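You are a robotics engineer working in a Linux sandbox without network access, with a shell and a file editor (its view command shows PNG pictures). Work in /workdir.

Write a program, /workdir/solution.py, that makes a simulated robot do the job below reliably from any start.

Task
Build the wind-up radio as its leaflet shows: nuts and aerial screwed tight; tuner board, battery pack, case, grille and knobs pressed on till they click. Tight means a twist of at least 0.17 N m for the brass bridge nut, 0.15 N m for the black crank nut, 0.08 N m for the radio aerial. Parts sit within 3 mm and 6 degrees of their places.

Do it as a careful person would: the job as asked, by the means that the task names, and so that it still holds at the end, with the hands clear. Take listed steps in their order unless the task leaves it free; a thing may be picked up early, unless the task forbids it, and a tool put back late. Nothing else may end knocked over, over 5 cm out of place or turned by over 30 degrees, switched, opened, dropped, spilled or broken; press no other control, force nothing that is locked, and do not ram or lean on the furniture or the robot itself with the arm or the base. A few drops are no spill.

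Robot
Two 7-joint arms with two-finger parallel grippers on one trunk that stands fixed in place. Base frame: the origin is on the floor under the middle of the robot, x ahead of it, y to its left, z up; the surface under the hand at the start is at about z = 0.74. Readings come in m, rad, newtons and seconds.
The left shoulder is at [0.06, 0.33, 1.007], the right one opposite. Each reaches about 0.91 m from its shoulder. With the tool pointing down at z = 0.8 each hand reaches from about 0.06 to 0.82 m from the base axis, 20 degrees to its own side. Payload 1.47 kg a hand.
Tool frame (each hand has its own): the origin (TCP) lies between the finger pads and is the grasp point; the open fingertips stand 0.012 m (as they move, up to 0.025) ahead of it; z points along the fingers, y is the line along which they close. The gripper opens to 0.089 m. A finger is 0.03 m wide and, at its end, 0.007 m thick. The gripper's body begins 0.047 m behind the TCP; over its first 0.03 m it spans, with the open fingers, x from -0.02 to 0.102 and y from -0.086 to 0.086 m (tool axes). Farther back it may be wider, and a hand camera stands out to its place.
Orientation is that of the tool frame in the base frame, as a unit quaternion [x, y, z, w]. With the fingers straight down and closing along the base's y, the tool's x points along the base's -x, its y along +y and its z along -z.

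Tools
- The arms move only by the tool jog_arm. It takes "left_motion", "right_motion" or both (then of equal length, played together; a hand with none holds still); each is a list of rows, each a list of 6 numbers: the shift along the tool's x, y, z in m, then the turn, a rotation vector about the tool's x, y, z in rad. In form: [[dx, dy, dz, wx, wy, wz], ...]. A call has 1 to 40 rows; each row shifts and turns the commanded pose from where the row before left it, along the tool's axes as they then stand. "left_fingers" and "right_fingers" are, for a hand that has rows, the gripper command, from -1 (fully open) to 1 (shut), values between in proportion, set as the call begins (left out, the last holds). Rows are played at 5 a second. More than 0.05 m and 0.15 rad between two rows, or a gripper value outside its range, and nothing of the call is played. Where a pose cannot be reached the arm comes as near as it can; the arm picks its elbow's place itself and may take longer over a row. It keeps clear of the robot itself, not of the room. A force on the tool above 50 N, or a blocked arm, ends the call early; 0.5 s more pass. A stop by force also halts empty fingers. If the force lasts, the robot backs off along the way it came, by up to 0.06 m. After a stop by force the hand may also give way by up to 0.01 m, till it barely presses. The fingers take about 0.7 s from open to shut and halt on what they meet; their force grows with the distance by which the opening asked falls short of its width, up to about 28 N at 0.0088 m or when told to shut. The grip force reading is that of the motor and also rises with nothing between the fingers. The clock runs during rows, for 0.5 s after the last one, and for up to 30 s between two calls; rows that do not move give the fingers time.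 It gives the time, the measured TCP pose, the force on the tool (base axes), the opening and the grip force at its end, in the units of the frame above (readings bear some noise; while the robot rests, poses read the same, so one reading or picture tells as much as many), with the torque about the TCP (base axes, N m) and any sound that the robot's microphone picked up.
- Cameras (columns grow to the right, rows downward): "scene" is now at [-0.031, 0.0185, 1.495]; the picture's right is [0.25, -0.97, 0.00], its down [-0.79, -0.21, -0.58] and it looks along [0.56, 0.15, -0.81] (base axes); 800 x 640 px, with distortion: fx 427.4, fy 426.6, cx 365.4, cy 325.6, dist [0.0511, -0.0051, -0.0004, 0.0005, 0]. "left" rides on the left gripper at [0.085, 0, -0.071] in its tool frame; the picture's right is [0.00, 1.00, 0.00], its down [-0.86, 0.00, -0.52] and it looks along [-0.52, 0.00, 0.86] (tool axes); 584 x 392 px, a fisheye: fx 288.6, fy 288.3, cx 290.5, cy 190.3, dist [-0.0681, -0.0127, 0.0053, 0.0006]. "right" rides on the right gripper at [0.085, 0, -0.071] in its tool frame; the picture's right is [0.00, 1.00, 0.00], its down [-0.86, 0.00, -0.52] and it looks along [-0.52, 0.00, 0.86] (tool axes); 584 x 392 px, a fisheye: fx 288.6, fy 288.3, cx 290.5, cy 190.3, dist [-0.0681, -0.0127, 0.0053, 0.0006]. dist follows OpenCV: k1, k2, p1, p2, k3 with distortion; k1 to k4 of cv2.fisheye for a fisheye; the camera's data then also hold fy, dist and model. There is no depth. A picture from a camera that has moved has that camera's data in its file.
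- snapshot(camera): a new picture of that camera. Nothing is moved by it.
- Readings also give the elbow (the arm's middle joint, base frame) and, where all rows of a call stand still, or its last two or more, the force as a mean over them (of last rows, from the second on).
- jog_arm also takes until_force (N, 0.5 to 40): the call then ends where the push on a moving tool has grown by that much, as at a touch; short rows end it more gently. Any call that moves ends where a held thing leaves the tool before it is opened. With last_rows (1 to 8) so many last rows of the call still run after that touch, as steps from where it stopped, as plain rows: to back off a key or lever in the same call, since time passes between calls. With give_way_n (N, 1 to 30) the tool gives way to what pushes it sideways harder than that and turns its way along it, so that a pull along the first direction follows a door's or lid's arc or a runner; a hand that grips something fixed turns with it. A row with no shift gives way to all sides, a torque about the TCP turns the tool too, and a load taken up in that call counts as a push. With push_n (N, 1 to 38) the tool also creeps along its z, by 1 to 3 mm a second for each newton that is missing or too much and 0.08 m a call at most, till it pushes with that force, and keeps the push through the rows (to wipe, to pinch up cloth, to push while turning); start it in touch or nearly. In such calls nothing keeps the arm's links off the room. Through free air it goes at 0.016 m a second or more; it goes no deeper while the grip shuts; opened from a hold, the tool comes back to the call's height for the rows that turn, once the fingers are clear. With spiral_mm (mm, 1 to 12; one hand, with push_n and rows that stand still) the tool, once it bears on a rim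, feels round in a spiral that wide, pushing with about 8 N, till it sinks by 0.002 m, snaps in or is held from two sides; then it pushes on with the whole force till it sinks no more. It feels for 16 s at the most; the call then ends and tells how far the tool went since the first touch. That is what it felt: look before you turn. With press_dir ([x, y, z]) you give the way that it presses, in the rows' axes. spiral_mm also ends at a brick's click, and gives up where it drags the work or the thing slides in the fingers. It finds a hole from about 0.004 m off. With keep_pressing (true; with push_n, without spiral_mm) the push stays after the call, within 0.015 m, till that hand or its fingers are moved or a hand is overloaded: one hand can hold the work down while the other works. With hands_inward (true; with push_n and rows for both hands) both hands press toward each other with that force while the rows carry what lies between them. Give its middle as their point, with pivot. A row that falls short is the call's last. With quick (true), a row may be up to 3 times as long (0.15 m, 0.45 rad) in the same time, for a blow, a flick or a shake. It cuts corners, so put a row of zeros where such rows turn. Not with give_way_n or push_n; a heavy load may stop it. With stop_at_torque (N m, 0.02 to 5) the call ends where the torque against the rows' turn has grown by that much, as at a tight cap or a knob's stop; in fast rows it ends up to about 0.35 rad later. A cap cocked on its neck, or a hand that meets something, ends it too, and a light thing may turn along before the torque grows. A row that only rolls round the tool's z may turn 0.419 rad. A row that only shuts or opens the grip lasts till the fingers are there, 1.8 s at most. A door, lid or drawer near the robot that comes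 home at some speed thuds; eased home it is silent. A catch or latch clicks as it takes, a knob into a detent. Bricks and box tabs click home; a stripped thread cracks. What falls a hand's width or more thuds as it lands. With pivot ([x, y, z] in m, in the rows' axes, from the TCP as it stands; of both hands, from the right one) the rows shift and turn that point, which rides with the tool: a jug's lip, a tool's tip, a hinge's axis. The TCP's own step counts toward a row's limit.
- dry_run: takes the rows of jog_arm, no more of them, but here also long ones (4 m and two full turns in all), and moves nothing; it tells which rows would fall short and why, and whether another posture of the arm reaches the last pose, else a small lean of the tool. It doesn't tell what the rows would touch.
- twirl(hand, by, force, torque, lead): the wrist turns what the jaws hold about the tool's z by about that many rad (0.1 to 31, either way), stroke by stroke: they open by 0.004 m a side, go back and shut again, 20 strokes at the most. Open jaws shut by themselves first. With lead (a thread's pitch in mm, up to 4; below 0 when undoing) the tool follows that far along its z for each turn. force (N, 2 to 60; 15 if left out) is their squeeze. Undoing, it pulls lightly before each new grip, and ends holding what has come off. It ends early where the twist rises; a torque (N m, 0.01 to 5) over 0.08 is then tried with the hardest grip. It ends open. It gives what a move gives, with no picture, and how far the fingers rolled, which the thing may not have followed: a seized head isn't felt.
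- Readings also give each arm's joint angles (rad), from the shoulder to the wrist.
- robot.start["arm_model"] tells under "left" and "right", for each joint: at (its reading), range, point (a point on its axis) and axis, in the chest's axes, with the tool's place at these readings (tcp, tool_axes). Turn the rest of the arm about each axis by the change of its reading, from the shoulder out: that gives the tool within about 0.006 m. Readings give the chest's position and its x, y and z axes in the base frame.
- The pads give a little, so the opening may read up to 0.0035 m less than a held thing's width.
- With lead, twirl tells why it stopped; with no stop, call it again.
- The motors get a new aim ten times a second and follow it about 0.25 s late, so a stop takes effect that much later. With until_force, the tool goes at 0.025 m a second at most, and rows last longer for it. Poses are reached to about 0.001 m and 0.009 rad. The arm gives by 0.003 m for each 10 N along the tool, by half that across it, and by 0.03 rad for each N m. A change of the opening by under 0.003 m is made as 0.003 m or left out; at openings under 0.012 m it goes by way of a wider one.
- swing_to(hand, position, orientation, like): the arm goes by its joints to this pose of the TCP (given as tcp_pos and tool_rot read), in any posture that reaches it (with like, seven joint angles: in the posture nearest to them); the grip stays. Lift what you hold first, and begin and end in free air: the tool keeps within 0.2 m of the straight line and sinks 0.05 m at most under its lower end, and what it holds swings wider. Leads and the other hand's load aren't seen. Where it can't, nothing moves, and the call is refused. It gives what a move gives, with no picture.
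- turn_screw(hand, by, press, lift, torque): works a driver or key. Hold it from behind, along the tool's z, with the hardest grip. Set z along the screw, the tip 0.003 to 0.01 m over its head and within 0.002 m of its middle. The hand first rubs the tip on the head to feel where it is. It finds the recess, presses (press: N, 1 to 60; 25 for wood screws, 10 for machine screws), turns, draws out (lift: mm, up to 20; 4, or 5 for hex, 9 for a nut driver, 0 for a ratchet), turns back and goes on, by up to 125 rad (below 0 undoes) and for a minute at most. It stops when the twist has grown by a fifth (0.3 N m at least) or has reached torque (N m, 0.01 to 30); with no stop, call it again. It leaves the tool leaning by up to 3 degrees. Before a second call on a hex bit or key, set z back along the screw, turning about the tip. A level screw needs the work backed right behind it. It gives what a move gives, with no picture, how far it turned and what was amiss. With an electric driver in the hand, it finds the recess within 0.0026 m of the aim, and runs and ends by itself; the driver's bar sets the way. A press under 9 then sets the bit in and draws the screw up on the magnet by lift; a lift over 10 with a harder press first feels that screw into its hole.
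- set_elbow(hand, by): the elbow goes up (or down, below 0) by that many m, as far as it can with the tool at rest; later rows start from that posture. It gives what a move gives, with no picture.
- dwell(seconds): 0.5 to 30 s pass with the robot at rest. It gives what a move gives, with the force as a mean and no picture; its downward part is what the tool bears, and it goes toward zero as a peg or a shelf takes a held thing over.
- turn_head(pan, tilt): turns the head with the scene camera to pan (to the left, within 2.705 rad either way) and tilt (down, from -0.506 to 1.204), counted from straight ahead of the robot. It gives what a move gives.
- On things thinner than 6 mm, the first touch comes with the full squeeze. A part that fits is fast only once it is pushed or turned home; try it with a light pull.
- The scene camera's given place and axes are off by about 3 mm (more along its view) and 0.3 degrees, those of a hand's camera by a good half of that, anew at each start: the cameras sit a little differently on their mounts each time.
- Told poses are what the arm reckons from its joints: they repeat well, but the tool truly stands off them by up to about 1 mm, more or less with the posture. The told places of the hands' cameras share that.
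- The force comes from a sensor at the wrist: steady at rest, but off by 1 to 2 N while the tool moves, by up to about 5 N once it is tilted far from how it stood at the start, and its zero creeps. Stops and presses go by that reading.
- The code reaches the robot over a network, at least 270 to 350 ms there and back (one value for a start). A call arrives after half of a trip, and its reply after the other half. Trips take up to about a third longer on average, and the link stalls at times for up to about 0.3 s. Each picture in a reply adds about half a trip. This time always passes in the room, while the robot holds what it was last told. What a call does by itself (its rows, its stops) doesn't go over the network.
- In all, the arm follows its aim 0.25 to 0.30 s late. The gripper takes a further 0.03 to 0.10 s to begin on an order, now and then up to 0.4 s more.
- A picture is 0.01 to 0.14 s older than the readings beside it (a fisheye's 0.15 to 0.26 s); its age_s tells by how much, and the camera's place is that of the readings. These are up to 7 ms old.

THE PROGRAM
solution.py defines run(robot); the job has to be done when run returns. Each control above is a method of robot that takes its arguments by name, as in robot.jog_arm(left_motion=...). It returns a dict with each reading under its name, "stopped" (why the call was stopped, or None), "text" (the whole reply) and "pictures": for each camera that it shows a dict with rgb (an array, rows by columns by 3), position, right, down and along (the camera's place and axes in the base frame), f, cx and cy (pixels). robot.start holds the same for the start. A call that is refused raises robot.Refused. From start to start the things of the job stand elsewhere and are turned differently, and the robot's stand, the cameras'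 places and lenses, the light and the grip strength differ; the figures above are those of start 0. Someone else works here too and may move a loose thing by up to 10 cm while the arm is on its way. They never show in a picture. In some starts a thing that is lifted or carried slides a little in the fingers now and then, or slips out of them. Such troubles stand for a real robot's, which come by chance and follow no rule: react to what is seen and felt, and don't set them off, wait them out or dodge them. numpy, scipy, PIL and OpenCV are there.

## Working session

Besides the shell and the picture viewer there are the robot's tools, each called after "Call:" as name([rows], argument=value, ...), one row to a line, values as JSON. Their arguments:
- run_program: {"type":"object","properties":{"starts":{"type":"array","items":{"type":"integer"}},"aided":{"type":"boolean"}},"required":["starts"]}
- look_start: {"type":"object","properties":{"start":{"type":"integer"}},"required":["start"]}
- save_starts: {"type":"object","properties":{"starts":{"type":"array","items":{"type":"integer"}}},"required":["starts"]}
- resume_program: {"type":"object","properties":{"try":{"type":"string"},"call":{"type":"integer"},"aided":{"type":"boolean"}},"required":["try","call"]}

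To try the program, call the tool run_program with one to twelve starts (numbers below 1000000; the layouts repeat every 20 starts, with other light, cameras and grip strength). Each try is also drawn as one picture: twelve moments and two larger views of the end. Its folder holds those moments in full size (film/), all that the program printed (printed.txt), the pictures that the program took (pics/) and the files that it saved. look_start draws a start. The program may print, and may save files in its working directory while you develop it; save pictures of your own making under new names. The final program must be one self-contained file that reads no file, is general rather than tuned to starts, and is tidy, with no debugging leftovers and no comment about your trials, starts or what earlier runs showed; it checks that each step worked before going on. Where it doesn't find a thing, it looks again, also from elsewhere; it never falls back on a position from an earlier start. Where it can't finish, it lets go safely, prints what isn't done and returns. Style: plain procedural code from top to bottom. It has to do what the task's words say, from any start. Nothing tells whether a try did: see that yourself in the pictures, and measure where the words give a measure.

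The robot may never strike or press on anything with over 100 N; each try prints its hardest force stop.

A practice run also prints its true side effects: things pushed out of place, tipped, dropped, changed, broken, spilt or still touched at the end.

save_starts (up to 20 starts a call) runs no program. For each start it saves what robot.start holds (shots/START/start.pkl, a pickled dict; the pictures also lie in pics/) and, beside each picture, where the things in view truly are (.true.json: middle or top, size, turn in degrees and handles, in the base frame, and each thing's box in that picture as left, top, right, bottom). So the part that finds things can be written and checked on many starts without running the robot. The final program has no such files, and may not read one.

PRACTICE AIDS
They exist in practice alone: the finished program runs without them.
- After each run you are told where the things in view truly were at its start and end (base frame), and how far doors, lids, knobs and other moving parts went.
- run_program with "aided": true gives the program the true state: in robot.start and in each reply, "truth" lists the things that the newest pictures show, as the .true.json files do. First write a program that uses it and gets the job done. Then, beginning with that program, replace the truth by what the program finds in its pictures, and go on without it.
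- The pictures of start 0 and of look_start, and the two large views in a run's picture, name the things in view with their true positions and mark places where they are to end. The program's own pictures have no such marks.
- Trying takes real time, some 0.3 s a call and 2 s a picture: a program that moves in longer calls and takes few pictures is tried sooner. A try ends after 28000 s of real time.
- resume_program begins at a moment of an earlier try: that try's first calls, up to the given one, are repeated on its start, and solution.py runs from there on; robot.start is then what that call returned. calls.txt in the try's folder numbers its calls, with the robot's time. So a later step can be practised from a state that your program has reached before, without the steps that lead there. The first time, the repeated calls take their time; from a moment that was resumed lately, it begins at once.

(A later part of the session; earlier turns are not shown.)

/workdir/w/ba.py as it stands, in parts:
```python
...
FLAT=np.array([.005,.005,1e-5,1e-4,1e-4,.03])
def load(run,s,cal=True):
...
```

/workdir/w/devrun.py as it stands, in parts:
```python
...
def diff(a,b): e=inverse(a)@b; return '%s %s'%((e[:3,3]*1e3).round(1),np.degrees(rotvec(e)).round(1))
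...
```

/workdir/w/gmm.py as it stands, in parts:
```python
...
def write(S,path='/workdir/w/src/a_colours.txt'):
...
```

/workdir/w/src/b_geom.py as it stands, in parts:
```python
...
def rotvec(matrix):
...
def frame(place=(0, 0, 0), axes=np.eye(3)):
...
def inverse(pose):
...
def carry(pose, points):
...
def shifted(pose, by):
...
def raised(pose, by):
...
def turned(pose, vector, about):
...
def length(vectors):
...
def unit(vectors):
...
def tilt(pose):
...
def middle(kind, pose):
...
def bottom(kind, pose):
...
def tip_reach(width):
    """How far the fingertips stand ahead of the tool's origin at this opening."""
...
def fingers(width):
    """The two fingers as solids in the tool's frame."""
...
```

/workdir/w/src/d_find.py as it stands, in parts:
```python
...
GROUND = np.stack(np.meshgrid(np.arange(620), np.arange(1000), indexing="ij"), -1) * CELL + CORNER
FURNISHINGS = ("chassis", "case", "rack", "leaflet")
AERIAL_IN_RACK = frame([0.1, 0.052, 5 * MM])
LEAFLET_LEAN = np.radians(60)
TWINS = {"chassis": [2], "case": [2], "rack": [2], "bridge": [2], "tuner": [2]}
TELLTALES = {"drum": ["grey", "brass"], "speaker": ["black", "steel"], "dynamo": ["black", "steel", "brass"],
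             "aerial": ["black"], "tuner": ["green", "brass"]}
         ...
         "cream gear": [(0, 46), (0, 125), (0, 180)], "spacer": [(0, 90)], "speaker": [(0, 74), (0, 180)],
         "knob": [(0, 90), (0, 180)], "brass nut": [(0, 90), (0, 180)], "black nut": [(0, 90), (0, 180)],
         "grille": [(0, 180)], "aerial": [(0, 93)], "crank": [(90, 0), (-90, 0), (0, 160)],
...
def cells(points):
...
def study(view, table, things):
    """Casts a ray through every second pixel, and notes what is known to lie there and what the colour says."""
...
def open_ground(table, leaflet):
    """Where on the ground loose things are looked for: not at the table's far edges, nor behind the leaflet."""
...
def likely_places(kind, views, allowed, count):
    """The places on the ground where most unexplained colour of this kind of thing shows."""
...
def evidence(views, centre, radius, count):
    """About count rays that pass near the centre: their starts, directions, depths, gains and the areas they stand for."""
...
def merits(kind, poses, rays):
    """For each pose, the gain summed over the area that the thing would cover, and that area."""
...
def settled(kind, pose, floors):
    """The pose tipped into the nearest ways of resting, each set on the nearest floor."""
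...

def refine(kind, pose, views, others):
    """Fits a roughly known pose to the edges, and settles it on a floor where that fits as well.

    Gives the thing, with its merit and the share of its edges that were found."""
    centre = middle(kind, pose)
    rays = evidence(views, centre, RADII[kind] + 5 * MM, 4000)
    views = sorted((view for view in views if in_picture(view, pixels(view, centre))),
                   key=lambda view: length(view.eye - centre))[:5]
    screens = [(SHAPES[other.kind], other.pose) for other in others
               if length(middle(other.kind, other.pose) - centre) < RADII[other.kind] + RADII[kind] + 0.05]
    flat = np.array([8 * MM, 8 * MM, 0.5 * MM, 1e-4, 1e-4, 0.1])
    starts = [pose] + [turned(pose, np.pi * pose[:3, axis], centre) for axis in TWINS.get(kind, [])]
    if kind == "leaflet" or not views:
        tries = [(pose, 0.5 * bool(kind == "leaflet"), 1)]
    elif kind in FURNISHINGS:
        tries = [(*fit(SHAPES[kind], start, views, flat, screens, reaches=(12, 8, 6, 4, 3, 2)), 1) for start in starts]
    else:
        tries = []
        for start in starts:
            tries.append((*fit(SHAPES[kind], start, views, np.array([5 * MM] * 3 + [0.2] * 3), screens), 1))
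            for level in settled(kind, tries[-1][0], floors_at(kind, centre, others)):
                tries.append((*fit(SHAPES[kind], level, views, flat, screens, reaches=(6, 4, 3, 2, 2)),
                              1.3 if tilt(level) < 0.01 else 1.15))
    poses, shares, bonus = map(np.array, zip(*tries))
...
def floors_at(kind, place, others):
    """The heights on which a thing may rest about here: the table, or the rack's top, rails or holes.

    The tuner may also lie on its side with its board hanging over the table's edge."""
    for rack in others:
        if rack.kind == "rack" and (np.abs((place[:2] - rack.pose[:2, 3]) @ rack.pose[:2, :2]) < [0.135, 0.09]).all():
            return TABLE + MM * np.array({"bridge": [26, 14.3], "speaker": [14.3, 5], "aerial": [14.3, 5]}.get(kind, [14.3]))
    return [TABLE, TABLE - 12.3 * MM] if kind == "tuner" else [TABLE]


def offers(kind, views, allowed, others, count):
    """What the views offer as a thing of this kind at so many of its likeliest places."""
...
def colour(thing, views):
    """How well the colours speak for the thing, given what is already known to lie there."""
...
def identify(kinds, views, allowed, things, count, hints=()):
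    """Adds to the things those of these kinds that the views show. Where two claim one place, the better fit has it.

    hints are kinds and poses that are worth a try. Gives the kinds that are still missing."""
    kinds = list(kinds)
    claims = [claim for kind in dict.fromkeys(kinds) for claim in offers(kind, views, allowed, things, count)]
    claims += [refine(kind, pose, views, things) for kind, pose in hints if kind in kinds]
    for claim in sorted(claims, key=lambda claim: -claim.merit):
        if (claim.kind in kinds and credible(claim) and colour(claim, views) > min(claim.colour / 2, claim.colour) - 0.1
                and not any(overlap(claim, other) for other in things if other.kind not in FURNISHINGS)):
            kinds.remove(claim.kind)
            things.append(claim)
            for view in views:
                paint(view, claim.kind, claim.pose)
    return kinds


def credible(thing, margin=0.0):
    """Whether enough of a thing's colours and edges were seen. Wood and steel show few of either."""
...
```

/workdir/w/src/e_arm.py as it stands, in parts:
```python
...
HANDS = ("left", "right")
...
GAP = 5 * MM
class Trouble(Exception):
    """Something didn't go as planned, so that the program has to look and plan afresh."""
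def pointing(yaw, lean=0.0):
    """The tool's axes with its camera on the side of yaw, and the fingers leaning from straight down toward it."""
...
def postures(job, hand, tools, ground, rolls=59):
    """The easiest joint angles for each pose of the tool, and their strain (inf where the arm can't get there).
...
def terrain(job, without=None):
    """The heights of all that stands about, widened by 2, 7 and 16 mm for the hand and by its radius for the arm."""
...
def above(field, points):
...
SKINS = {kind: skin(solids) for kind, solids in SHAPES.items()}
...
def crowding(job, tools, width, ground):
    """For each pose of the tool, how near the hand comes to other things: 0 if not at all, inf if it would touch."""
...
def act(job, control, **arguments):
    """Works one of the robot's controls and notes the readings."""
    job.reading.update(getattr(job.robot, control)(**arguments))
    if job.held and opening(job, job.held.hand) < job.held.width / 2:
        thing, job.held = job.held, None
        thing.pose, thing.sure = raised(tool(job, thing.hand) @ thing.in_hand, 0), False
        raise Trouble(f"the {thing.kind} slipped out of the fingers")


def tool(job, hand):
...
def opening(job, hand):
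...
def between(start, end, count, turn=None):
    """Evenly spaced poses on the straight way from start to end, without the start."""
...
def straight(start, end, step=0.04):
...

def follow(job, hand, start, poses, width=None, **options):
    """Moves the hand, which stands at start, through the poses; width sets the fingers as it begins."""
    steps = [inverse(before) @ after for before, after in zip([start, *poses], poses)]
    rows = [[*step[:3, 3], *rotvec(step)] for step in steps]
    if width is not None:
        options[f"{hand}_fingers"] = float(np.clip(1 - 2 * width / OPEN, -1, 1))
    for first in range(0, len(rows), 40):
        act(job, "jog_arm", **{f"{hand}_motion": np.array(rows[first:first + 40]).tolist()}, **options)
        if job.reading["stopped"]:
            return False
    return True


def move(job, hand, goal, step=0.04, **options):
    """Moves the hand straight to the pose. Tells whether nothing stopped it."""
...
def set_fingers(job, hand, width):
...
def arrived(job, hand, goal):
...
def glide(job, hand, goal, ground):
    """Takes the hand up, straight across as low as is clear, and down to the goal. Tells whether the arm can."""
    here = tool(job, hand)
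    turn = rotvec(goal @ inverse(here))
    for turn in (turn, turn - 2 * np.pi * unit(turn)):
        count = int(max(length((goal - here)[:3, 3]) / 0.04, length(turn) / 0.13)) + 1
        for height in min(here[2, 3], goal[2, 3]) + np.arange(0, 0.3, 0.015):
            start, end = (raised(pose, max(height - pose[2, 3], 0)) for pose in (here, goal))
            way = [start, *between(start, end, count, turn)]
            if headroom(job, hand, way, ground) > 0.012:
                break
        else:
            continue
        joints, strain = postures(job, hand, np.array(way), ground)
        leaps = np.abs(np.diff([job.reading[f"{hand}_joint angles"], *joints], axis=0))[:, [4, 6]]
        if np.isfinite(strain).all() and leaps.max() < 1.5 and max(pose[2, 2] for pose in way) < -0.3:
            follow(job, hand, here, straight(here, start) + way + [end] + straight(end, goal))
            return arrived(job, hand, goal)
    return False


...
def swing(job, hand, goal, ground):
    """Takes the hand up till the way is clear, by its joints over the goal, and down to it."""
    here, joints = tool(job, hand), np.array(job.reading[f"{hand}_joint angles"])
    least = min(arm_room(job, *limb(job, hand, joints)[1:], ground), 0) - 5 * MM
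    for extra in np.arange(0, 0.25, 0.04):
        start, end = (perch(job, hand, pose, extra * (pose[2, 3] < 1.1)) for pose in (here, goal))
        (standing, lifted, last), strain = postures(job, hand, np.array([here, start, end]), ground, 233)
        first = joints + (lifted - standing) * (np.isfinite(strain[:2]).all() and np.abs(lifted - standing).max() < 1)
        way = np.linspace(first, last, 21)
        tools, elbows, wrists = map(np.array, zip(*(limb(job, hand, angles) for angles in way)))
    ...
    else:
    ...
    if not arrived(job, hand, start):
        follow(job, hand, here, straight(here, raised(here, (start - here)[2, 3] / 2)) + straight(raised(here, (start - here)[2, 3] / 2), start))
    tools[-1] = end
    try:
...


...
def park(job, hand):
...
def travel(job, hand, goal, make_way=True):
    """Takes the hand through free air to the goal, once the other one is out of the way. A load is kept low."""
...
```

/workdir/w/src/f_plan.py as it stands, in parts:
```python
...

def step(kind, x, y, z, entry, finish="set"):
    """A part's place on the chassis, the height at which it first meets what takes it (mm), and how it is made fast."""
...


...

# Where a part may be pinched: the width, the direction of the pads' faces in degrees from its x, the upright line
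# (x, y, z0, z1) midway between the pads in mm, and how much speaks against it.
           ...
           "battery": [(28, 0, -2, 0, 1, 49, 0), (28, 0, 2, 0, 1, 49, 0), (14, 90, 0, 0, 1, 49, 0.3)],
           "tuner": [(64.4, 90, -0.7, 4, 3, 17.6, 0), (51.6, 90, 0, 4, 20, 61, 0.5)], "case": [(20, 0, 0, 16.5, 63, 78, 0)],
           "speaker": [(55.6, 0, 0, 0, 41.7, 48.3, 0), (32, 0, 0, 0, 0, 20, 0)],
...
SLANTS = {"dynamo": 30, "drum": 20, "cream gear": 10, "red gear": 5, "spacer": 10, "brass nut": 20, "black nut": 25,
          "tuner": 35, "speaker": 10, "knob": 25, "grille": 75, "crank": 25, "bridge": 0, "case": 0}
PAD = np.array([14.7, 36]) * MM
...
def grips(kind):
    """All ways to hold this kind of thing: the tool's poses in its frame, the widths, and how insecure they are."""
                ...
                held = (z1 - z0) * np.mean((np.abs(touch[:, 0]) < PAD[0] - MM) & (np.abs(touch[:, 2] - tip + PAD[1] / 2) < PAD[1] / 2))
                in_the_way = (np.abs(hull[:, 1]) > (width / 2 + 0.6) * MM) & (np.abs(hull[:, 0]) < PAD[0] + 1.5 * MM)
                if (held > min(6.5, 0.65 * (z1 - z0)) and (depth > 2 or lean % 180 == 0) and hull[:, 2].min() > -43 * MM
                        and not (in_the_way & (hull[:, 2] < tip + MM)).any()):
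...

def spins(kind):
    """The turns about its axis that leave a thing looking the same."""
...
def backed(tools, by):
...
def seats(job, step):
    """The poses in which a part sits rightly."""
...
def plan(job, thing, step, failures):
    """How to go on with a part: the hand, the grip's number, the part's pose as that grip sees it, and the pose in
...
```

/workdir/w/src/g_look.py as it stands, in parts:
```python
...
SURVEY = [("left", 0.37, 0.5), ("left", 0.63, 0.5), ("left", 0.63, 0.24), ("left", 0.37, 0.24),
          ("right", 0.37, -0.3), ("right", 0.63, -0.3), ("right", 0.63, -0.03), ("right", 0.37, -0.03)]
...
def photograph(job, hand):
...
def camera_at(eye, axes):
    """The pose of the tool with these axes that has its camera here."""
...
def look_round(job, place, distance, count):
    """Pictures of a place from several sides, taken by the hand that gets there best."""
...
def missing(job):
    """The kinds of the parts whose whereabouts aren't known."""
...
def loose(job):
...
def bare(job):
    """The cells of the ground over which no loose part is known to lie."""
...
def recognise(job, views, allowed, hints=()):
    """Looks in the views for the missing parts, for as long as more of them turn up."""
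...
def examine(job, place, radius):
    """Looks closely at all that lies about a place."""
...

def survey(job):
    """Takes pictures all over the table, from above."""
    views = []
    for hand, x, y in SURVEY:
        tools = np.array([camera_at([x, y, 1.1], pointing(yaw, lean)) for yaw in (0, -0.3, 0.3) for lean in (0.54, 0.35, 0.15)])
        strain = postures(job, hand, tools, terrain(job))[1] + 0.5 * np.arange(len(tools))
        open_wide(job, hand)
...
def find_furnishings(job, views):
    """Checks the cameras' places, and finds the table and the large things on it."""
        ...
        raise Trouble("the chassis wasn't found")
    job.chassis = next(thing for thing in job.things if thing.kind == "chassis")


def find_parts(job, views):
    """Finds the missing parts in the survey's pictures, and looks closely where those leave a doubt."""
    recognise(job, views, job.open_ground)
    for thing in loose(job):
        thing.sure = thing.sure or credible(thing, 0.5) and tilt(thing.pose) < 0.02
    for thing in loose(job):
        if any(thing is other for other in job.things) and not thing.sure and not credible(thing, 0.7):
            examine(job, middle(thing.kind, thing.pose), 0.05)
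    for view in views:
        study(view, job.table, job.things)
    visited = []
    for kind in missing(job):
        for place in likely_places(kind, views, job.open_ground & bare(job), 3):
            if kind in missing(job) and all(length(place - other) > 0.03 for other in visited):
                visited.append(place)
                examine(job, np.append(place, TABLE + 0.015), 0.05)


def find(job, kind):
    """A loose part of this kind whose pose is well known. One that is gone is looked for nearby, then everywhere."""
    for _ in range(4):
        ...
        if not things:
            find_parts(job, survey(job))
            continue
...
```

```bash
cd /workdir/w; cat > src/h_work.py <<'E'


# ---------------------------------------------------------------------------------------------------- handling

CLOSE_REACHES = (10, 7, 5, 3, 2, 2)


def aligned(kind, pose, like):
    """The pose, which for a round thing is spun to be as near as can be to the other one."""
    turn = (inverse(pose) @ like)[:2, :2]
    return pose @ frame(axes=rot([0, 0, np.arctan2(turn[1, 0] - turn[0, 1], np.trace(turn)) * (kind in ROUND)]))


def still_there(job, thing, views, spread):
    """Fits a thing to new pictures, and tells whether they show it."""
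    others = [other for other in job.things if other is not thing]
    for view in views:
        study(view, job.table, others)
    screens = screens_near(thing.kind, thing.pose, others)
    thing.pose, thing.share = fit(SHAPES[thing.kind], thing.pose, views, np.array(spread), screens, reaches=CLOSE_REACHES)
    thing.colour = colour(thing, views)
    return thing.share > 0.45 or credible(thing, -0.5)


def feel(job, hand, start, goal, force=4.0, slow=0.006):
    """Moves straight to the goal, the last bit slowly, unless it meets something. Tells how far short it ended."""
    way, before = (goal - start)[:3, 3], tool(job, hand)
    near = shifted(goal, -unit(way) * min(slow, length(way)))
    follow(job, hand, start, straight(start, near, 0.02) + straight(near, goal, 2 * MM), until_force=force)
    return length(way) - (tool(job, hand) - before)[:3, 3] @ unit(way)


def stand_off(thing, goal):
    """How far the tool has to back off from this pose for its fingertips to be clear of the thing."""
    hull = carry(inverse(goal) @ thing.pose, SKINS[thing.kind])
    return max(0.037 - hull[np.abs(hull[:, 0]) < 0.025, 2].min(initial=0.02), 0.018)


def withdraw(job, thing):
    """Opens the fingers and draws them back from the thing."""
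    here = tool(job, thing.hand)
    set_fingers(job, thing.hand, thing.width + 2 * GAP)
    move(job, thing.hand, backed(here, stand_off(thing, here)), 0.015)


def pinch(job, thing):
    """Shuts the fingers, and makes sure that they hold the thing."""
    set_fingers(job, thing.hand, 0)
    if abs(opening(job, thing.hand) - thing.width + 1.5 * MM) > 3.5 * MM:
        withdraw(job, thing)
        thing.sure = False
        raise Trouble(f"the fingers didn't close on the {thing.kind} as they should")


def take(job, thing, hand, number, pose):
    """Takes a thing up, after a last look at it from just before the fingers."""
    grip, thing.hand, thing.width = grips(thing.kind).poses[number], hand, grips(thing.kind).widths[number]
    back = stand_off(thing, pose @ grip)
    set_fingers(job, hand, thing.width + 2 * GAP)
    travel(job, hand, backed(pose @ grip, back))
    view = photograph(job, hand)
    thing.sure = still_there(job, thing, [view], [4 * MM, 4 * MM, 0.4 * MM, 0.005, 0.005, 0.08])
    goal = aligned(thing.kind, thing.pose, pose) @ grip
    if not thing.sure or length((goal - pose @ grip)[:3, 3]) > 5 * MM:
        thing.sure = False
        raise Trouble(f"the {thing.kind} isn't where it was")
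    follow(job, hand, view.tool, [backed(goal, back - 6 * MM)])
    if feel(job, hand, backed(goal, back - 6 * MM), goal, 5.0) > 2.5 * MM:
        withdraw(job, thing)
        thing.sure = False
        raise Trouble(f"the fingers met something on their way to the {thing.kind}")
    error = inverse(tool(job, hand)) @ goal
    pinch(job, thing)
    thing.in_hand = thing.gripped = frame(error[:3, 3] * [1, 0, 1], rot(rotvec(error) * [0, 1, 0])) @ inverse(grip)
    thing.pose, job.held = goal @ inverse(grip), thing
    move(job, hand, raised(tool(job, hand), 0.025), 0.009)


def slides(view):
    """The ways in which a thing may slide and swivel between the fingers (in the tool's frame), and how far each goes."""
    down, pads = -view.tool[2, :3] * [1, 0, 1], np.array([0, 0, tip_reach(view.width) - 8 * MM])
    ways = np.array(list(itertools.product(np.arange(-2, 19, 2) * MM, np.arange(-4, 5, 4) * MM, np.arange(-4, 5) * 0.14)))
    moves = [shifted(turned(np.eye(4), [0, swivel, 0], pads), sink * down + aside * np.cross([0, 1, 0], down))
             for sink, aside, swivel in ways]
    return np.array(moves), length(ways / [0.02, 0.005, 0.6])


def sight_load(job, view):
    """Notes how the held thing sits in the fingers, where it may have slid, and that it hides part of the view."""
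    thing = job.held
    kind, start = thing.kind, view.tool @ thing.gripped
    study(view, job.table, [other for other in job.things if other is not thing])
    rays = evidence([view], middle(kind, start), RADII[kind] + 0.015, 2500)
    moves, extents = slides(view)
    gain, area = merits(kind, view.tool @ moves @ thing.gripped, rays)
    slid = view.tool @ moves[(gain - 0.1 * area * extents).argmax()] @ thing.gripped
    roll = 0.003 if kind in ROUND else 0.01
    firm, slack = [MM, 0.5 * MM, 0.5 * MM, 0.003, 0.012, roll], [1.5 * MM, 0.5 * MM, 4 * MM, 0.003, 0.1, roll]
    poses, shares = map(np.array, zip(*(
        fit(SHAPES[kind], guess, [view], np.array(spread), axes=view.tool[:3, :3], reaches=CLOSE_REACHES)
        for guess, spread in ((start, firm), (start, slack), (slid, slack)))))
    gain, area = merits(kind, poses, rays)
    thing.scores = gain / (area.mean() + 1e-9) + 5 * shares
    best = (thing.scores - [0, 0.6, 0.7]).argmax()
    thing.in_hand, thing.share = inverse(view.tool) @ poses[best], shares[best]
    if best:
        thing.gripped = thing.in_hand
    view.screens.append((SHAPES[kind], poses[best]))


def lay_down(job, pose):
    """Puts the held thing down in this pose."""
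    thing = job.held
    travel(job, thing.hand, raised(pose, 0.025) @ inverse(thing.in_hand))
    view = photograph(job, thing.hand)
    sight_load(job, view)
    over = raised(pose, 0.02) @ inverse(thing.in_hand)
    follow(job, thing.hand, view.tool, straight(view.tool, over, 0.015))
    feel(job, thing.hand, over, raised(over, -0.023), 3.0, 0.01)
    thing.pose, thing.sure, job.held = tool(job, thing.hand) @ thing.in_hand, False, None
    withdraw(job, thing)
    thing.pose = min(settled(thing.kind, thing.pose, [bottom(thing.kind, pose)]),
                     key=lambda rest: length(rotvec(rest @ inverse(thing.pose))))
    thing.sure = tilt(pose) < 0.2 and thing.kind in SLANTS


# ---------------------------------------------------------------------------------------------------- the radio


def assembly(job):
    """The solids of the chassis and of all that sits on it, in its frame."""
    offsets = [(thing.kind, raised(thing.step.place, thing.height)[[0, 1, 2, 2], 3]) for thing in job.things if thing.step]
    return np.concatenate([SHAPES["chassis"], *(SHAPES[kind] + np.float32([0, *offset, 0, 0, 0]) for kind, offset in offsets)])


def place_radio(job, pose):
    job.chassis.pose = frame([*pose[:2, 3], TABLE], rot([0, 0, np.arctan2(pose[1, 0], pose[0, 0])]))
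    for thing in job.things:
        if thing.step:
            thing.pose = job.chassis.pose @ raised(thing.step.place, thing.height)


def sight_radio(job, view):
    """Where the radio stands as this picture has it. The case in the hand hides it."""
    if job.held and job.held.kind == "case":
        return job.chassis.pose
    spread = np.array([3 * MM, 3 * MM, 0.5 * MM, 0.003, 0.003, 0.02])
    pose, job.chassis.share = max((fit(assembly(job), job.chassis.pose, [view], spread, reaches=reaches)
                                   for reaches in (CLOSE_REACHES, (24, 16, *CLOSE_REACHES))), key=lambda found: found[1])
    if job.chassis.share < 0.28:
        job.chassis.sure = False
        raise Trouble("the radio isn't where it was")
    place_radio(job, pose)
    return pose


def find_radio(job):
    """Finds the radio anew."""
    kind = "case" if any(thing.kind == "case" and thing.step for thing in job.things) else "chassis"
    others = [thing for thing in job.things if thing is not job.chassis and not thing.step]
    views = look_round(job, job.chassis.pose[:3, 3] + 0.04 * UP, 0.32, 3)
    for view in views:
        study(view, job.table, others)
    claims = offers(kind, views, length(GROUND - job.chassis.pose[:2, 3]) < 0.16, others, 2)
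    pose, share = max((fit(assembly(job), start, views, FLAT, reaches=(12, 8, 6, 4, 3, 2))
                       for start in [job.chassis.pose, *(claim.pose for claim in claims)]), key=lambda found: found[1])
    if share < 0.28:
        raise Trouble("the radio wasn't found")
    place_radio(job, pose)
    job.chassis.sure = True


def best_tool(job, tools, hands, width, rise, without=None):
    """Of these poses of the tool, the number of that which one of these hands reaches best, and that hand."""
    ground = terrain(job, without)
    costs = np.array([crowding(job, frame([0, 0, MM]) @ tools, width, ground) + 0.5 * (hand != job.busy)
                      + 0.15 * (3 - np.trace(tools[:, :3, :3] @ tool(job, hand)[:3, :3].T, axis1=1, axis2=2))
                      + sum(postures(job, hand, frame([0, 0, up]) @ tools, ground)[1] for up in (0, rise)) / 2 for hand in hands])
    if np.isinf(costs.min()):
        raise Trouble("no hand gets to the place on the radio")
    side, number = np.unravel_index(costs.argmin(), costs.shape)
    return number, hands[side]


def line_up(job, place, height):
    """Brings the held part, by sight, to this height over its place on the chassis."""
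    thing = job.held
    for _ in range(4):
        view = photograph(job, thing.hand)
        sight_load(job, view)
        seat = frame((sight_radio(job, view) @ place)[:3, 3], job.chassis.pose[:3, :3] @ place[:3, :3])
        pose = view.tool @ thing.in_hand
        error = inverse(raised(seat, height)) @ pose
        if length(error[:2, 3]) < MM and length(rotvec(error)) < 0.02:
            break
        goal = raised(seat, height + np.clip(error[2, 3], 0, 2 * length(error[:2, 3]) - 4 * MM).clip(0)) @ inverse(thing.in_hand)
        follow(job, thing.hand, view.tool, straight(view.tool, goal, 0.015))
    else:
        view.tool = goal
    follow(job, thing.hand, view.tool, straight(view.tool, raised(seat, height - 2 * MM) @ inverse(thing.in_hand), 0.012))


def height_over(job, place):
    """How high the held part is over its place on the chassis."""
    return (tool(job, job.held.hand) @ job.held.in_hand)[2, 3] - TABLE - place[2, 3]


def push(job, hand, force, **options):
    """Pushes straight down with this force. Tells whether something clicked."""
    act(job, "jog_arm", **{f"{hand}_motion": [[0] * 6] * 6}, push_n=force, press_dir=(-tool(job, hand)[2, :3]).tolist(), **options)
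    return any(sound in job.reading["text"] for sound in ("snap", "click"))


def lower(job, step):
    """Lowers the held part onto its place: lightly, then firmly, then feeling round. Tells whether it got there."""
    hand, harder = job.held.hand, 0
    for _ in range(8):
        here, before = tool(job, hand), height_over(job, step.place)
        if harder == 0:
            feel(job, hand, here, raised(here, -2 * MM - before), slow=0.006)
        else:
            push(job, hand, 8, **({"spiral_mm": 3} if harder == 2 else {}))
            push(job, hand, 1)
        height = height_over(job, step.place)
        if height < step.slack:
            return True
        harder = 0 if height < before - 1.5 * MM and (harder or height < step.entry - 3 * MM) else harder + 1
        if harder > 2:
            break
    return False


def put_in(job, step):
    """Sets the held part on its place."""
    thing = job.held
    for _ in range(3):
        tools = seats(job, step) @ inverse(thing.in_hand)
        number, hand = best_tool(job, tools, [thing.hand], thing.width, step.entry + 0.04)
        travel(job, hand, raised(tools[number], step.entry + 0.025))
        line_up(job, step.place @ spins(step.kind)[number], step.entry + 6 * MM)
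        if lower(job, step):
            thing.step, thing.height, thing.fast = step, max(height_over(job, step.place), 0), False
            job.held = None
            return place_radio(job, job.chassis.pose)
        move(job, hand, raised(tool(job, hand), step.entry + 0.025 - height_over(job, step.place)), 0.008)
    job.chassis.sure = False
    raise Trouble(f"the {thing.kind} didn't go onto its place")


def come_to(job, thing, grip, width, short=0.0):
    """Brings a hand, by sight, to this pose in the frame of a part on the radio, or so much short of it."""
    flips = [frame(axes=rot([0, 0, turn])) for turn in (0, np.pi)]
    ways = [raised(thing.step.place, thing.height) @ spin @ flip @ grip for spin in spins(thing.kind) for flip in flips]
    if thing.kind not in ROUND:
        ways = [raised(thing.step.place, thing.height) @ grip @ flip for flip in flips]
    number, hand = best_tool(job, job.chassis.pose @ np.array(ways), HANDS, width, 0.06, thing)
    thing.hand, thing.width, back = hand, width, stand_off(thing, job.chassis.pose @ ways[number])
    set_fingers(job, hand, width + 2 * GAP * (short == 0))
    travel(job, hand, backed(job.chassis.pose @ ways[number], back))
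    view = photograph(job, hand)
    goal = frame((sight_radio(job, view) @ ways[number])[:3, 3], (job.chassis.pose @ ways[number])[:3, :3])
    follow(job, hand, view.tool, [backed(goal, back - 6 * MM)])
    if feel(job, hand, backed(goal, back - 6 * MM), backed(goal, short)) > 2.5 * MM + short:
        withdraw(job, thing)
        thing.sure = False
        raise Trouble(f"the fingers met something on their way to the {thing.kind}")


def inspect(job, thing):
    """Looks whether a part that was let go is on its place, and how high. If one picture leaves a doubt, it takes more."""
    views = [photograph(job, thing.hand)]
    seat = sight_radio(job, views[0]) @ thing.step.place
    spread = [0.3 * MM, 0.3 * MM, 4 * MM, 0.005, 0.005, 0.05]
    for _ in range(2):
        thing.pose = raised(seat, thing.height)
        if still_there(job, thing, views, spread):
            error = inverse(seat) @ thing.pose
            thing.height, thing.sure = max(error[2, 3], 0), True
            if thing.height < thing.step.slack and (thing.kind in ROUND or abs(rotvec(error)[2]) < 0.08):
                return place_radio(job, job.chassis.pose)
        if len(views) == 1:
            views = look_round(job, middle(thing.kind, seat), 0.13 + RADII[thing.kind], 3)
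    thing.step, thing.sure = None, False
    raise Trouble(f"the {thing.kind} doesn't sit on its place")


# ---------------------------------------------------------------------------------------------------- making fast

# Where the fingertips press on a part (mm), and the opening for that. On the tuner they stand on its two shafts.
TOPS = {"battery": (0, 0, 49.8, 0), "tuner": (0, 4, 61.3, 38.5), "case": (0, 16.5, 78, 0), "knob": (0, 0, 15.8, 0),
        "grille": (0, 0, 12.3, 0)}
TWISTS = {"brass nut": 0.17, "black nut": 0.15, "aerial": 0.08}
PITCH = 1.0
# Grips for turning, in the part's frame, and their widths. The aerial's rod is too thin for the full twist, so it
# is finished by its collar, with the hand leaning past the rod and the tool's origin on the aerial's axis.
TWIRLING = {"brass nut": (frame([0, 0, 0.031], pointing(0)), 0.024), "black nut": (frame([0, 0, 0.032], pointing(0)), 0.0246),
            "aerial": (frame([0, 0, 0.074], pointing(0)), 0.0056)}
COLLAR = (frame([0, 0, 0.042], pointing(0, -0.61)), 0.0154)
STROKE = 0.5


def press_home(job, thing, forces):
    """Pushes with growing force till a click is heard, and eases off. Tells whether one was."""
    clicked = any(push(job, thing.hand, force) for force in forces)
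    push(job, thing.hand, 1)
    return clicked


def press(job, thing, in_fingers):
    """Presses a part home: as it is held, and if no click is heard, with the fingertips and the full force."""
    if in_fingers:
        thing.fast = press_home(job, thing, (12, 22, 31))
        withdraw(job, thing)
        thing.height = 0.0
        inspect(job, thing)
    if not thing.fast or thing.height > 3 * MM:
        x, y, z, width = np.array(TOPS[thing.kind]) * MM
        come_to(job, thing, frame([x, y, z + tip_reach(width)], pointing(np.pi / 2)), width, 3 * MM)
        clicked = press_home(job, thing, (5, 22, 36))
        standing = tool(job, thing.hand)[2, 3] - tip_reach(width) - TABLE - thing.step.place[2, 3] - z
        move(job, thing.hand, raised(tool(job, thing.hand), 0.02), 0.01)
        set_fingers(job, thing.hand, 0.05)
        inspect(job, thing)
        thing.fast = standing < (3 if clicked else 2) * MM


def tighten(job, thing):
    """Turns the part between the open fingers till the wrist feels well over the twist that is asked for."""
    hand, wanted = thing.hand, TWISTS[thing.kind]
    for _ in range(8):
        here = tool(job, hand)
        move(job, hand, turned(here, STROKE * UP, here[:3, 3]))
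        pinch(job, thing)
        here, before = tool(job, hand), job.reading[f"{hand}_ft_torque"][2]
        follow(job, hand, here, between(here, turned(here, -STROKE * UP, here[:3, 3]), 25), stop_at_torque=1.4 * wanted)
        twist = job.reading[f"{hand}_ft_torque"][2] - before
        stopped = job.reading["stopped"]
        set_fingers(job, hand, thing.width + 2 * GAP)
        if stopped or twist > 1.15 * wanted:
            return True
    return False


def screw(job, thing, in_fingers):
    """Runs a part down its thread and tightens it."""
    error = inverse(thing.pose) @ tool(job, thing.hand)
    if not in_fingers or error[2, 2] > -0.999 or length(error[:2, 3]) > 2.5 * MM:
        if in_fingers:
            withdraw(job, thing)
            inspect(job, thing)
        come_to(job, thing, *TWIRLING[thing.kind])
    for _ in range(5):
        act(job, "twirl", hand=thing.hand, by=25, lead=PITCH, torque=1.2 * TWISTS[thing.kind], force=60 if thing.kind == "aerial" else 15)
        if job.reading["stopped"]:
            break
    thing.height = 0.0
    place_radio(job, job.chassis.pose)
    if thing.kind == "aerial":
        withdraw(job, thing)
        come_to(job, thing, *COLLAR)
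    tight = tighten(job, thing)
    withdraw(job, thing)
    inspect(job, thing)
    thing.fast = tight and thing.height < 2.5 * MM
E
cat > src/i_run.py <<'E'


# ---------------------------------------------------------------------------------------------------- the job


def new_job(robot):
    return SimpleNamespace(robot=robot, reading=dict(robot.start), arm_model=robot.start["arm_model"], things=[], held=None,
                           chassis=None, wall=-0.45, offsets={hand: np.zeros(3) for hand in HANDS}, busy="left",
                           random=np.random.default_rng(0))


def seated(job, step):
    return next((thing for thing in job.things if thing.step is step), None)


def is_done(job, step):
    return bool(seated(job, step) and seated(job, step).fast)


def tidy_up(job):
    """After trouble: lays a load back where it was taken, and finds the radio again if it may have moved."""
    if job.held:
        lay_down(job, job.held.pose)
    if not job.chassis.sure:
        find_radio(job)


def fetch(job, step, failures):
    """Takes a part for this step, laying it down afresh till it is held as it goes in."""
    for _ in range(4):
        thing = find(job, step.kind)
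        hand, number, pose, laying = plan(job, thing, step, failures)
        failures.append((hand, pose @ grips(step.kind).poses[number]))
        take(job, thing, hand, number, pose)
        if laying is None:
            return thing
        lay_down(job, laying)
        failures.pop()
    raise Trouble(f"the {step.kind} still lies badly")


def work_on(job, step, failures):
    """Takes a step of the leaflet from wherever it stands to its end."""
    thing = seated(job, step)
    in_fingers = thing is None
    if in_fingers:
        thing = fetch(job, step, failures)
        put_in(job, step)
    else:
        come_near(job, thing)
        inspect(job, thing)
    if step.finish == "press":
        press(job, thing, in_fingers)
    elif step.finish == "screw":
        screw(job, thing, in_fingers)
    else:
        if in_fingers:
            withdraw(job, thing)
            inspect(job, thing)
        thing.fast = True


def come_near(job, thing):
    look_round(job, middle(thing.kind, thing.pose), 0.13 + RADII[thing.kind], 1)
    thing.hand = job.busy


def carry_out(job, step):
    """Tries a step till it is done. Tells whether it is."""
    failures = []
    for _ in range(10):
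        try:
            tidy_up(job)
            work_on(job, step, failures)
        except (Trouble, job.robot.Refused) as trouble:
            print(f"{step.kind}: {trouble}")
        if is_done(job, step):
            return True
    return False


def take_stock(job):
    """Finds the things on the table. Tells whether the chassis is among them."""
    for attempt in range(3):
        try:
            views = survey(job, attempt)
            find_furnishings(job, views)
            find_parts(job, views)
            return True
        except (Trouble, job.robot.Refused) as trouble:
            print(trouble)
    return False


def leave(job):
    """Puts down what is still held, and takes the hands away from the table."""
    for _ in range(3):
        try:
            if job.held:
                lay_down(job, job.held.pose)
            for hand in sorted(HANDS, key=lambda hand: hand != job.busy):
                park(job, hand)
            return
        except (Trouble, job.robot.Refused) as trouble:
            print(trouble)


def run(robot):
    job = new_job(robot)
    if take_stock(job):
        for step in STEPS:
            if not carry_out(job, step):
                break
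    leave(job)
    undone = [step.kind for step in STEPS if not is_done(job, step)]
    print("Not done: " + ", ".join(undone) if undone else "The radio is built.")
E
python3 - <<'E'
s=open('src/f_plan.py').read()
a=s.index('def step('); b=s.index('# Where a part may be pinched')
s=s[:a]+'''def step(kind, x, y, z, entry, slack=4.5, finish="set"):
    """A part's place on the chassis, the height at which it first meets what takes it, how far over its place it may
    come to rest when lightly set in (all in mm), and how it is made fast."""
    return SimpleNamespace(kind=kind, place=frame(np.array([x, y, z]) * MM), entry=(entry - z) * MM, slack=slack * MM, finish=finish)


STEPS = [step("dynamo", 41.2, 35, 11.7, 21.5), step("drum", -50, 35, 12, 111),
         step("cream gear", -15, 35, 11.7, 54.5), step("red gear", 15, 35, 11.7, 54.5),
         step("spacer", -92, 35, 11.7, 64.5), step("spacer", 74, 35, 11.7, 64.5), step("bridge", -9, 35, 47, 111),
         step("brass nut", -92, 35, 53, 64.5, 8.7, "screw"), step("brass nut", 74, 35, 53, 64.5, 8.7, "screw"),
         step("battery", 94, -35, 12, 27.7, 12, "press"), step("tuner", 20, -35, 23.7, 32.5, 4.5, "press"),
         step("speaker", -68, -35, 11.7, 21.5), step("case", 0, 0, 11.7, 52, 4.5, "press"),
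         step("knob", -3, -31, 75.3, 85, 5, "press"), step("knob", 43, -31, 75.3, 85, 5, "press"),
         step("grille", -68, -35, 75, 80.7, 3.6, "press"), step("crank", -50, 35, 92, 111),
         step("aerial", 98, 45, 75.7, 85.7, 7.2, "screw"), step("black nut", -50, 35, 101, 111, 8, "screw")]

'''+s[b:]
s=s.replace('''"tuner": [(64.4, 90, -0.7, 4, 3, 17.6, 0), (51.6, 90, 0, 4, 20, 61, 0.5)], "case"''','''"tuner": [(64.4, 90, -0.7, 4, 3, 17.6, 0), (51.6, 90, 0, 4, 20, 61, 0.5), (19.6, 90, -23, 4, 4.5, 19.6, 2),
                     (16.8, 90, 23, 4, 4.5, 17.6, 2.5)], "case"''')
s=s.replace('''                in_the_way = (np.abs(hull[:, 1]) > (width / 2 + 0.6) * MM) & (np.abs(hull[:, 0]) < PAD[0] + 1.5 * MM)
''','''                beyond = np.abs(hull[:, 1]) - width / 2 * MM
                in_the_way = ((beyond > 0.6 * MM) & (np.abs(hull[:, 0]) < PAD[0] + 1.5 * MM)
                              & ((beyond < GAP + 0.015) | (hull[:, 2] < tip - 0.035)))
''')
open('src/f_plan.py','w').write(s)

s=open('src/d_find.py').read()
s=s.replace('''    screens = [(SHAPES[other.kind], other.pose) for other in others
               if length(middle(other.kind, other.pose) - centre) < RADII[other.kind] + RADII[kind] + 0.05]
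    flat = np.array([8 * MM, 8 * MM, 0.5 * MM, 1e-4, 1e-4, 0.1])
''','''    screens = screens_near(kind, pose, others)
''').replace("views, flat, screens","views, FLAT, screens")
s=s.replace('def refine(','''def screens_near(kind, pose, others):
    """The solids and poses of those other things that may hide part of this one."""
    return [(SHAPES[other.kind], other.pose) for other in others
            if length(middle(other.kind, other.pose) - middle(kind, pose)) < RADII[other.kind] + RADII[kind] + 0.05]


def refine(''')
s=s.replace('LEAFLET_LEAN = np.radians(60)\n','LEAFLET_LEAN = np.radians(60)\nFLAT = np.array([8 * MM, 8 * MM, 0.5 * MM, 1e-4, 1e-4, 0.1])\n')
s=s.replace("for other in things if other.kind not in FURNISHINGS)","for other in things if other.kind not in FURNISHINGS and not other.step)")
s=s.replace('''    """The heights on which a thing may rest about here: the table, or the rack's top, rails or holes.
''','''    """The heights on which a thing may rest about here: the table, the radio, or the rack's top, rails or holes.
''')
s=s.replace('''    for rack in others:
        if rack.kind == "rack" and (np.abs((place[:2] - rack.pose[:2, 3]) @ rack.pose[:2, :2]) < [0.135, 0.09]).all():
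            return TABLE + MM * np.array({"bridge": [26, 14.3], "speaker": [14.3, 5], "aerial": [14.3, 5]}.get(kind, [14.3]))
''','''    for under in sorted((other for other in others if other.kind in ("rack", "chassis", "case")), key=lambda other: other.kind):
        _, _, _, _, top, *halves, _ = SHAPES[under.kind][0]
        if kind not in FURNISHINGS and (np.abs((place[:2] - under.pose[:2, 3]) @ under.pose[:2, :2]) < halves).all():
            steps = {"bridge": [0, 11.7], "speaker": [0, -9.3], "aerial": [0, -9.3]} if under.kind == "rack" else {}
            return under.pose[2, 3] + top + MM * np.array(steps.get(kind, [0]))
''')
open('src/d_find.py','w').write(s)

s=open('src/e_arm.py').read()
s=s.replace('''        thing.pose, thing.sure = raised(tool(job, thing.hand) @ thing.in_hand, 0), False
''','''        pose = tool(job, thing.hand) @ thing.in_hand
        thing.pose, thing.sure = raised(pose, TABLE - bottom(thing.kind, pose)), False
''')
s=s.replace('''        joints, strain = postures(job, hand, np.array(way), ground)
        leaps = np.abs(np.diff([job.reading[f"{hand}_joint angles"], *joints], axis=0))[:, [4, 6]]
        if np.isfinite(strain).all() and leaps.max() < 1.5 and max(pose[2, 2] for pose in way) < -0.3:
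            follow(job, hand, here, straight(here, start) + way + [end] + straight(end, goal))
            return arrived(job, hand, goal)
''','''        if np.isfinite(postures(job, hand, np.array(way), ground)[1]).all() and max(pose[2, 2] for pose in way) < -0.3:
            way = straight(here, start) + way[1:] + straight(end, goal)
            trial = rows(here, way[:-1][::len(way) // 39 + 1] + way[-1:])
            if "short" not in job.robot.dry_run(**{f"{hand}_motion": trial})["text"]:
                follow(job, hand, here, way)
                return arrived(job, hand, goal)
''')
s=s.replace('''def follow(job, hand, start, poses, width=None, **options):
    """Moves the hand, which stands at start, through the poses; width sets the fingers as it begins."""
    steps = [inverse(before) @ after for before, after in zip([start, *poses], poses)]
    rows = [[*step[:3, 3], *rotvec(step)] for step in steps]
''','''def rows(start, poses):
    steps = [inverse(before) @ after for before, after in zip([start, *poses], poses)]
    return np.array([[*step[:3, 3], *rotvec(step)] for step in steps]).tolist()


def follow(job, hand, start, poses, width=None, **options):
    """Moves the hand, which stands at start, through the poses; width sets the fingers as it begins."""
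''')
s=s.replace('''    for first in range(0, len(rows), 40):
        act(job, "jog_arm", **{f"{hand}_motion": np.array(rows[first:first + 40]).tolist()}, **options)
''','''    for first in range(0, len(poses), 40):
        act(job, "jog_arm", **{f"{hand}_motion": rows(start, poses)[first:first + 40]}, **options)
''')
s=s.replace('''        follow(job, hand, here, straight(here, raised(here, (start - here)[2, 3] / 2)) + straight(raised(here, (start - here)[2, 3] / 2), start))
''','''        halfway = raised(here, (start - here)[2, 3] / 2)
        follow(job, hand, here, straight(here, halfway) + straight(halfway, start))
''')
open('src/e_arm.py','w').write(s)

s=open('src/g_look.py').read()
s=s.replace('''def survey(job):
    """Takes pictures all over the table, from above."""
    views = []
    for hand, x, y in SURVEY:
        tools = np.array([camera_at([x, y, 1.1], pointing(yaw, lean)) for yaw in (0, -0.3, 0.3) for lean in (0.54, 0.35, 0.15)])
''','''def survey(job, afresh):
    """Takes pictures all over the table, from above; afresh, it takes them from other places than before."""
    views = []
    for hand, x, y in SURVEY:
        eye = [x, y, 1.1] + bool(afresh) * job.random.uniform([-0.07, -0.07, -0.03], [0.03, 0.07, 0])
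        tools = np.array([camera_at(eye, pointing(yaw, lean)) for yaw in (0, -0.3, 0.3) for lean in (0.54, 0.35, 0.15)])
''')
s=s.replace("find_parts(job, survey(job))","find_parts(job, survey(job, True))")
s=s.replace('''    job.chassis = next(thing for thing in job.things if thing.kind == "chassis")
''','''    job.chassis = next(thing for thing in job.things if thing.kind == "chassis")
    job.chassis.sure = True
''')
a=s.index('def find_parts('); b=s.index('def find(job')
s=s[:a]+'''def find_parts(job, views):
    """Finds the missing parts in the survey's pictures, and looks closely where those leave a doubt."""
    unvisited = job.open_ground.copy()
    for _ in range(4):
        recognise(job, views, unvisited)
        for thing in loose(job):
            thing.sure = thing.sure or credible(thing, 0.5) and tilt(thing.pose) < 0.02
        places = [middle(thing.kind, thing.pose) for thing in loose(job) if not thing.sure and not credible(thing, 0.7)]
        places = [place for place in places if unvisited[cells(place)]] or [
            np.append(place, floors_at(kind, place, job.things)[0] + 0.015) for kind in dict.fromkeys(missing(job))
            for place in likely_places(kind, views, unvisited & bare(job), 1)]
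        for place in places:
            if unvisited[cells(place)]:
                examine(job, place, 0.05)
                unvisited &= length(GROUND - place[:2]) > 0.04
        if not missing(job):
            return


'''+s[b:]
open('src/g_look.py','w').write(s)
E
cat > build.py <<'E'
import glob
open('/workdir/solution.py','w').write(''.join(open(f).read() for f in sorted(glob.glob('/workdir/w/src/*.py'))))
E
cat > t18.py <<'E'
from show import *
exec(open('hooks_fmt.py').read())
def layout(s):
    if os.path.exists(f'lay{s}.pkl'): return SimpleNamespace(**pickle.load(open(f'lay{s}.pkl','rb')))
for s in map(int,sys.argv[1:]):
    job=layout(s); job.held=None; job.random=np.random.default_rng(0); out=[]
    for st in STEPS:
        for k in range(4):
            t=next(t for t in job.things if t.kind==st.kind and not t.step); c=time.process_time()
            try: h,n,P,L=plan(job,t,st,[])
            except Trouble: out.append('FAIL '+st.kind); break
            G=grips(t.kind).poses[n]; dt=time.process_time()-c
            if L is not None or abs(lean(P@G))>5 or dt>8 or G[2,2]>-.99: out.append('%s t%.0f %s %s pick%d%s %.0fs'%(t.kind,np.degrees(tilt(P)),h[0],gdesc(t.kind,n),lean(P@G),' put%d t%.0f'%(lean(L@G),np.degrees(tilt(L))) if L is not None else '',dt))
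            if L is None: break
            t.pose=min(settled(t.kind,L,[TABLE]),key=lambda r:length(rotvec(r@inverse(L))))
        t.step=st; t.height=0; place_radio(job,job.chassis.pose)
        if st.finish=='screw' and st.kind=='aerial':
            for g,w in (TWIRLING['aerial'],COLLAR):
                job.busy='left'; job.reading={f'{h}_tcp_pos':[0,0,0] for h in HANDS}|{f'{h}_tool_rot':[0,1,0,0] for h in HANDS}
                try: best_tool(job,seats(job,st)@g,HANDS,w,.06,t)
                except Trouble: out.append('FAIL regrip %.3f'%w)
    print(s,' | '.join(out),flush=True)
E
cat > hooks_fmt.py <<'E'
def lean(T): return round(np.degrees(np.arctan2(T[2,0],-T[2,2])))
def gdesc(kind,n):
    g=grips(kind); P=g.poses[n]; w=g.widths[n]
    return 'w%.0f th%.0f'%(w*1e3,np.degrees(np.arctan2(P[2,0],-P[2,2])))
E
python3 -c "
import pickle
d=pickle.load(open('lab0.pkl','rb')); print(type(d), d.keys() if isinstance(d,dict) else [type(x) for x in d])"; git -C /workdir status 2>/dev/null | head -1; cat t19.py | head -12; cat label.py | head -40
```

```text
<class 'tuple'> [<class 'numpy.ndarray'>, <class 'list'>]
from t18 import *
kind=sys.argv[1]
for s in map(int,sys.argv[2:]):
    job=mock(s)
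    for st in STEPS:
        c=[t for t in job.things if t.kind==st.kind and not t.built]
        if st.kind==kind: break
        if c: c[0].pose=seats(job,st)[0]; c[0].built=True
    t=c[0]; g=terrain(job,t); f=final_effort(job,st,g); G=grips(kind)
    th=np.degrees(np.arctan2(G.poses[:,2,0],-G.poses[:,2,2])).round()
    print(s,'seat',seats(job,st)[0][:2,3],'yaw %.0f'%np.degrees(rotvec(job.chassis.pose)[2]),len(th))
    for h in range(2):
from ba import *
def bbc(k,P): return middle(k,P)
for s in map(int,sys.argv[1:]):
    A=load('005',s); V=[v for v in A if v.tag=='survey']; table=find_table(V)
    for v in A: study(v,table,[])
    th=[]; f=max(offers('leaflet',V,table,[]),key=lambda f:f.merit); th.append(f); print(s,'leaflet',f.colour)
    for v in A: paint(v,f.kind,f.pose)
    allowed=open_ground(table,f); f=max(offers('rack',V,allowed,[]),key=lambda f:f.merit); th.append(f)
    for v in A: paint(v,f.kind,f.pose)
    for t in sorted(truth(s),key=lambda t:-RADII[truepose(t)[0]]):
        k,P=truepose(t); c=np.array(t['centre']); W=sorted([v for v in A if in_picture(v,pixels(v,c)) and unhidden(v,c[None],v.screens)[0]],key=lambda v:length(v.eye-c))[:5]
        scr=[(SHAPES[o.kind],o.pose) for o in th if length(middle(o.kind,o.pose)-c)<RADII[o.kind]+RADII[k]+.05]
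        if t['tilt']<=1:
            P,sh=fit(SHAPES[k],P,W,np.array([.001,.001,.0003,1e-4,1e-4,.01]),scr,reaches=(3,2,2))
        else:
            a=np.radians(t['tilt']); tips=[[0,a,0]] if k in ROUND else [[a,0,0],[-a,0,0]] if k=='tuner' else [[0,a,0]]
            Ps=[frame(axes=rot([0,0,y])@rot(x)) for y in np.linspace(0,2*np.pi,36,endpoint=False) for x in tips]; Ps=np.array([shifted(Q,c-bbc(k,Q)) for Q in Ps])
            m=merits(k,Ps,evidence(W,c,RADII[k]+.005,3000))[0]; R=[fit(SHAPES[k],Ps[i],W,np.array([.002]*3+[.1]*3),scr,reaches=(4,3,2,2)) for i in np.argsort(-m)[:6]]
            m=merits(k,np.array([r[0] for r in R]),evidence(W,c,RADII[k]+.005,3000))[0]
            P,sh=R[int(np.argmax([r[1]*(x+3e-4) for r,x in zip(R,m)]))]
            print(s,k,t['tilt'],'%.0f'%np.degrees(tilt(P)),'sh %.2f'%sh,((bbc(k,P)-c)*1e3).round())
        th.append(SimpleNamespace(kind=k,pose=P,share=sh))
        for v in A: paint(v,k,P)
    rack=th[1]; c=carry(rack.pose@AERIAL_IN_RACK,[0,0,.03]); W=sorted([v for v in A if in_picture(v,pixels(v,c))],key=lambda v:length(v.eye-c))[:5]
    P,sh=fit(SHAPES['aerial'],rack.pose@AERIAL_IN_RACK,W,np.array([.003]*3+[.03]*3)); th.append(SimpleNamespace(kind='aerial',pose=P,share=sh)); print(s,'aerial',(inverse(rack.pose)@P)[:3,3]*1e3,np.degrees(tilt(P)),sh)
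    for v in A: paint(v,'aerial',P)
    for k in ('knob','knob','black nut'):
        al=allowed&(GROUND[...,0]>GROUND[table][:,0].min()+.01); R=[]; H=heights([rack])
        for p in likely_places(k,V,al,4):
            c=np.append(p,.75); W=sorted([v for v in A if in_picture(v,pixels(v,c)) and unhidden(v,c[None],v.screens)[0]],key=lambda v:length(v.eye-c))[:5]
            R.append(fit(SHAPES[k],frame([*p,H[cells(p)]]),W,np.array([.008,.008,.0003,1e-4,1e-4,.01]),reaches=(8,6,4,3,2,2)))
        P,sh=max(R,key=lambda r:r[1]); th.append(SimpleNamespace(kind=k,pose=P,share=sh)); print(s,k,P[:3,3],'%.2f'%sh)
        for v in A: paint(v,k,P)
    pickle.dump((table,th),open(f'lab{s}.pkl','wb'))
```

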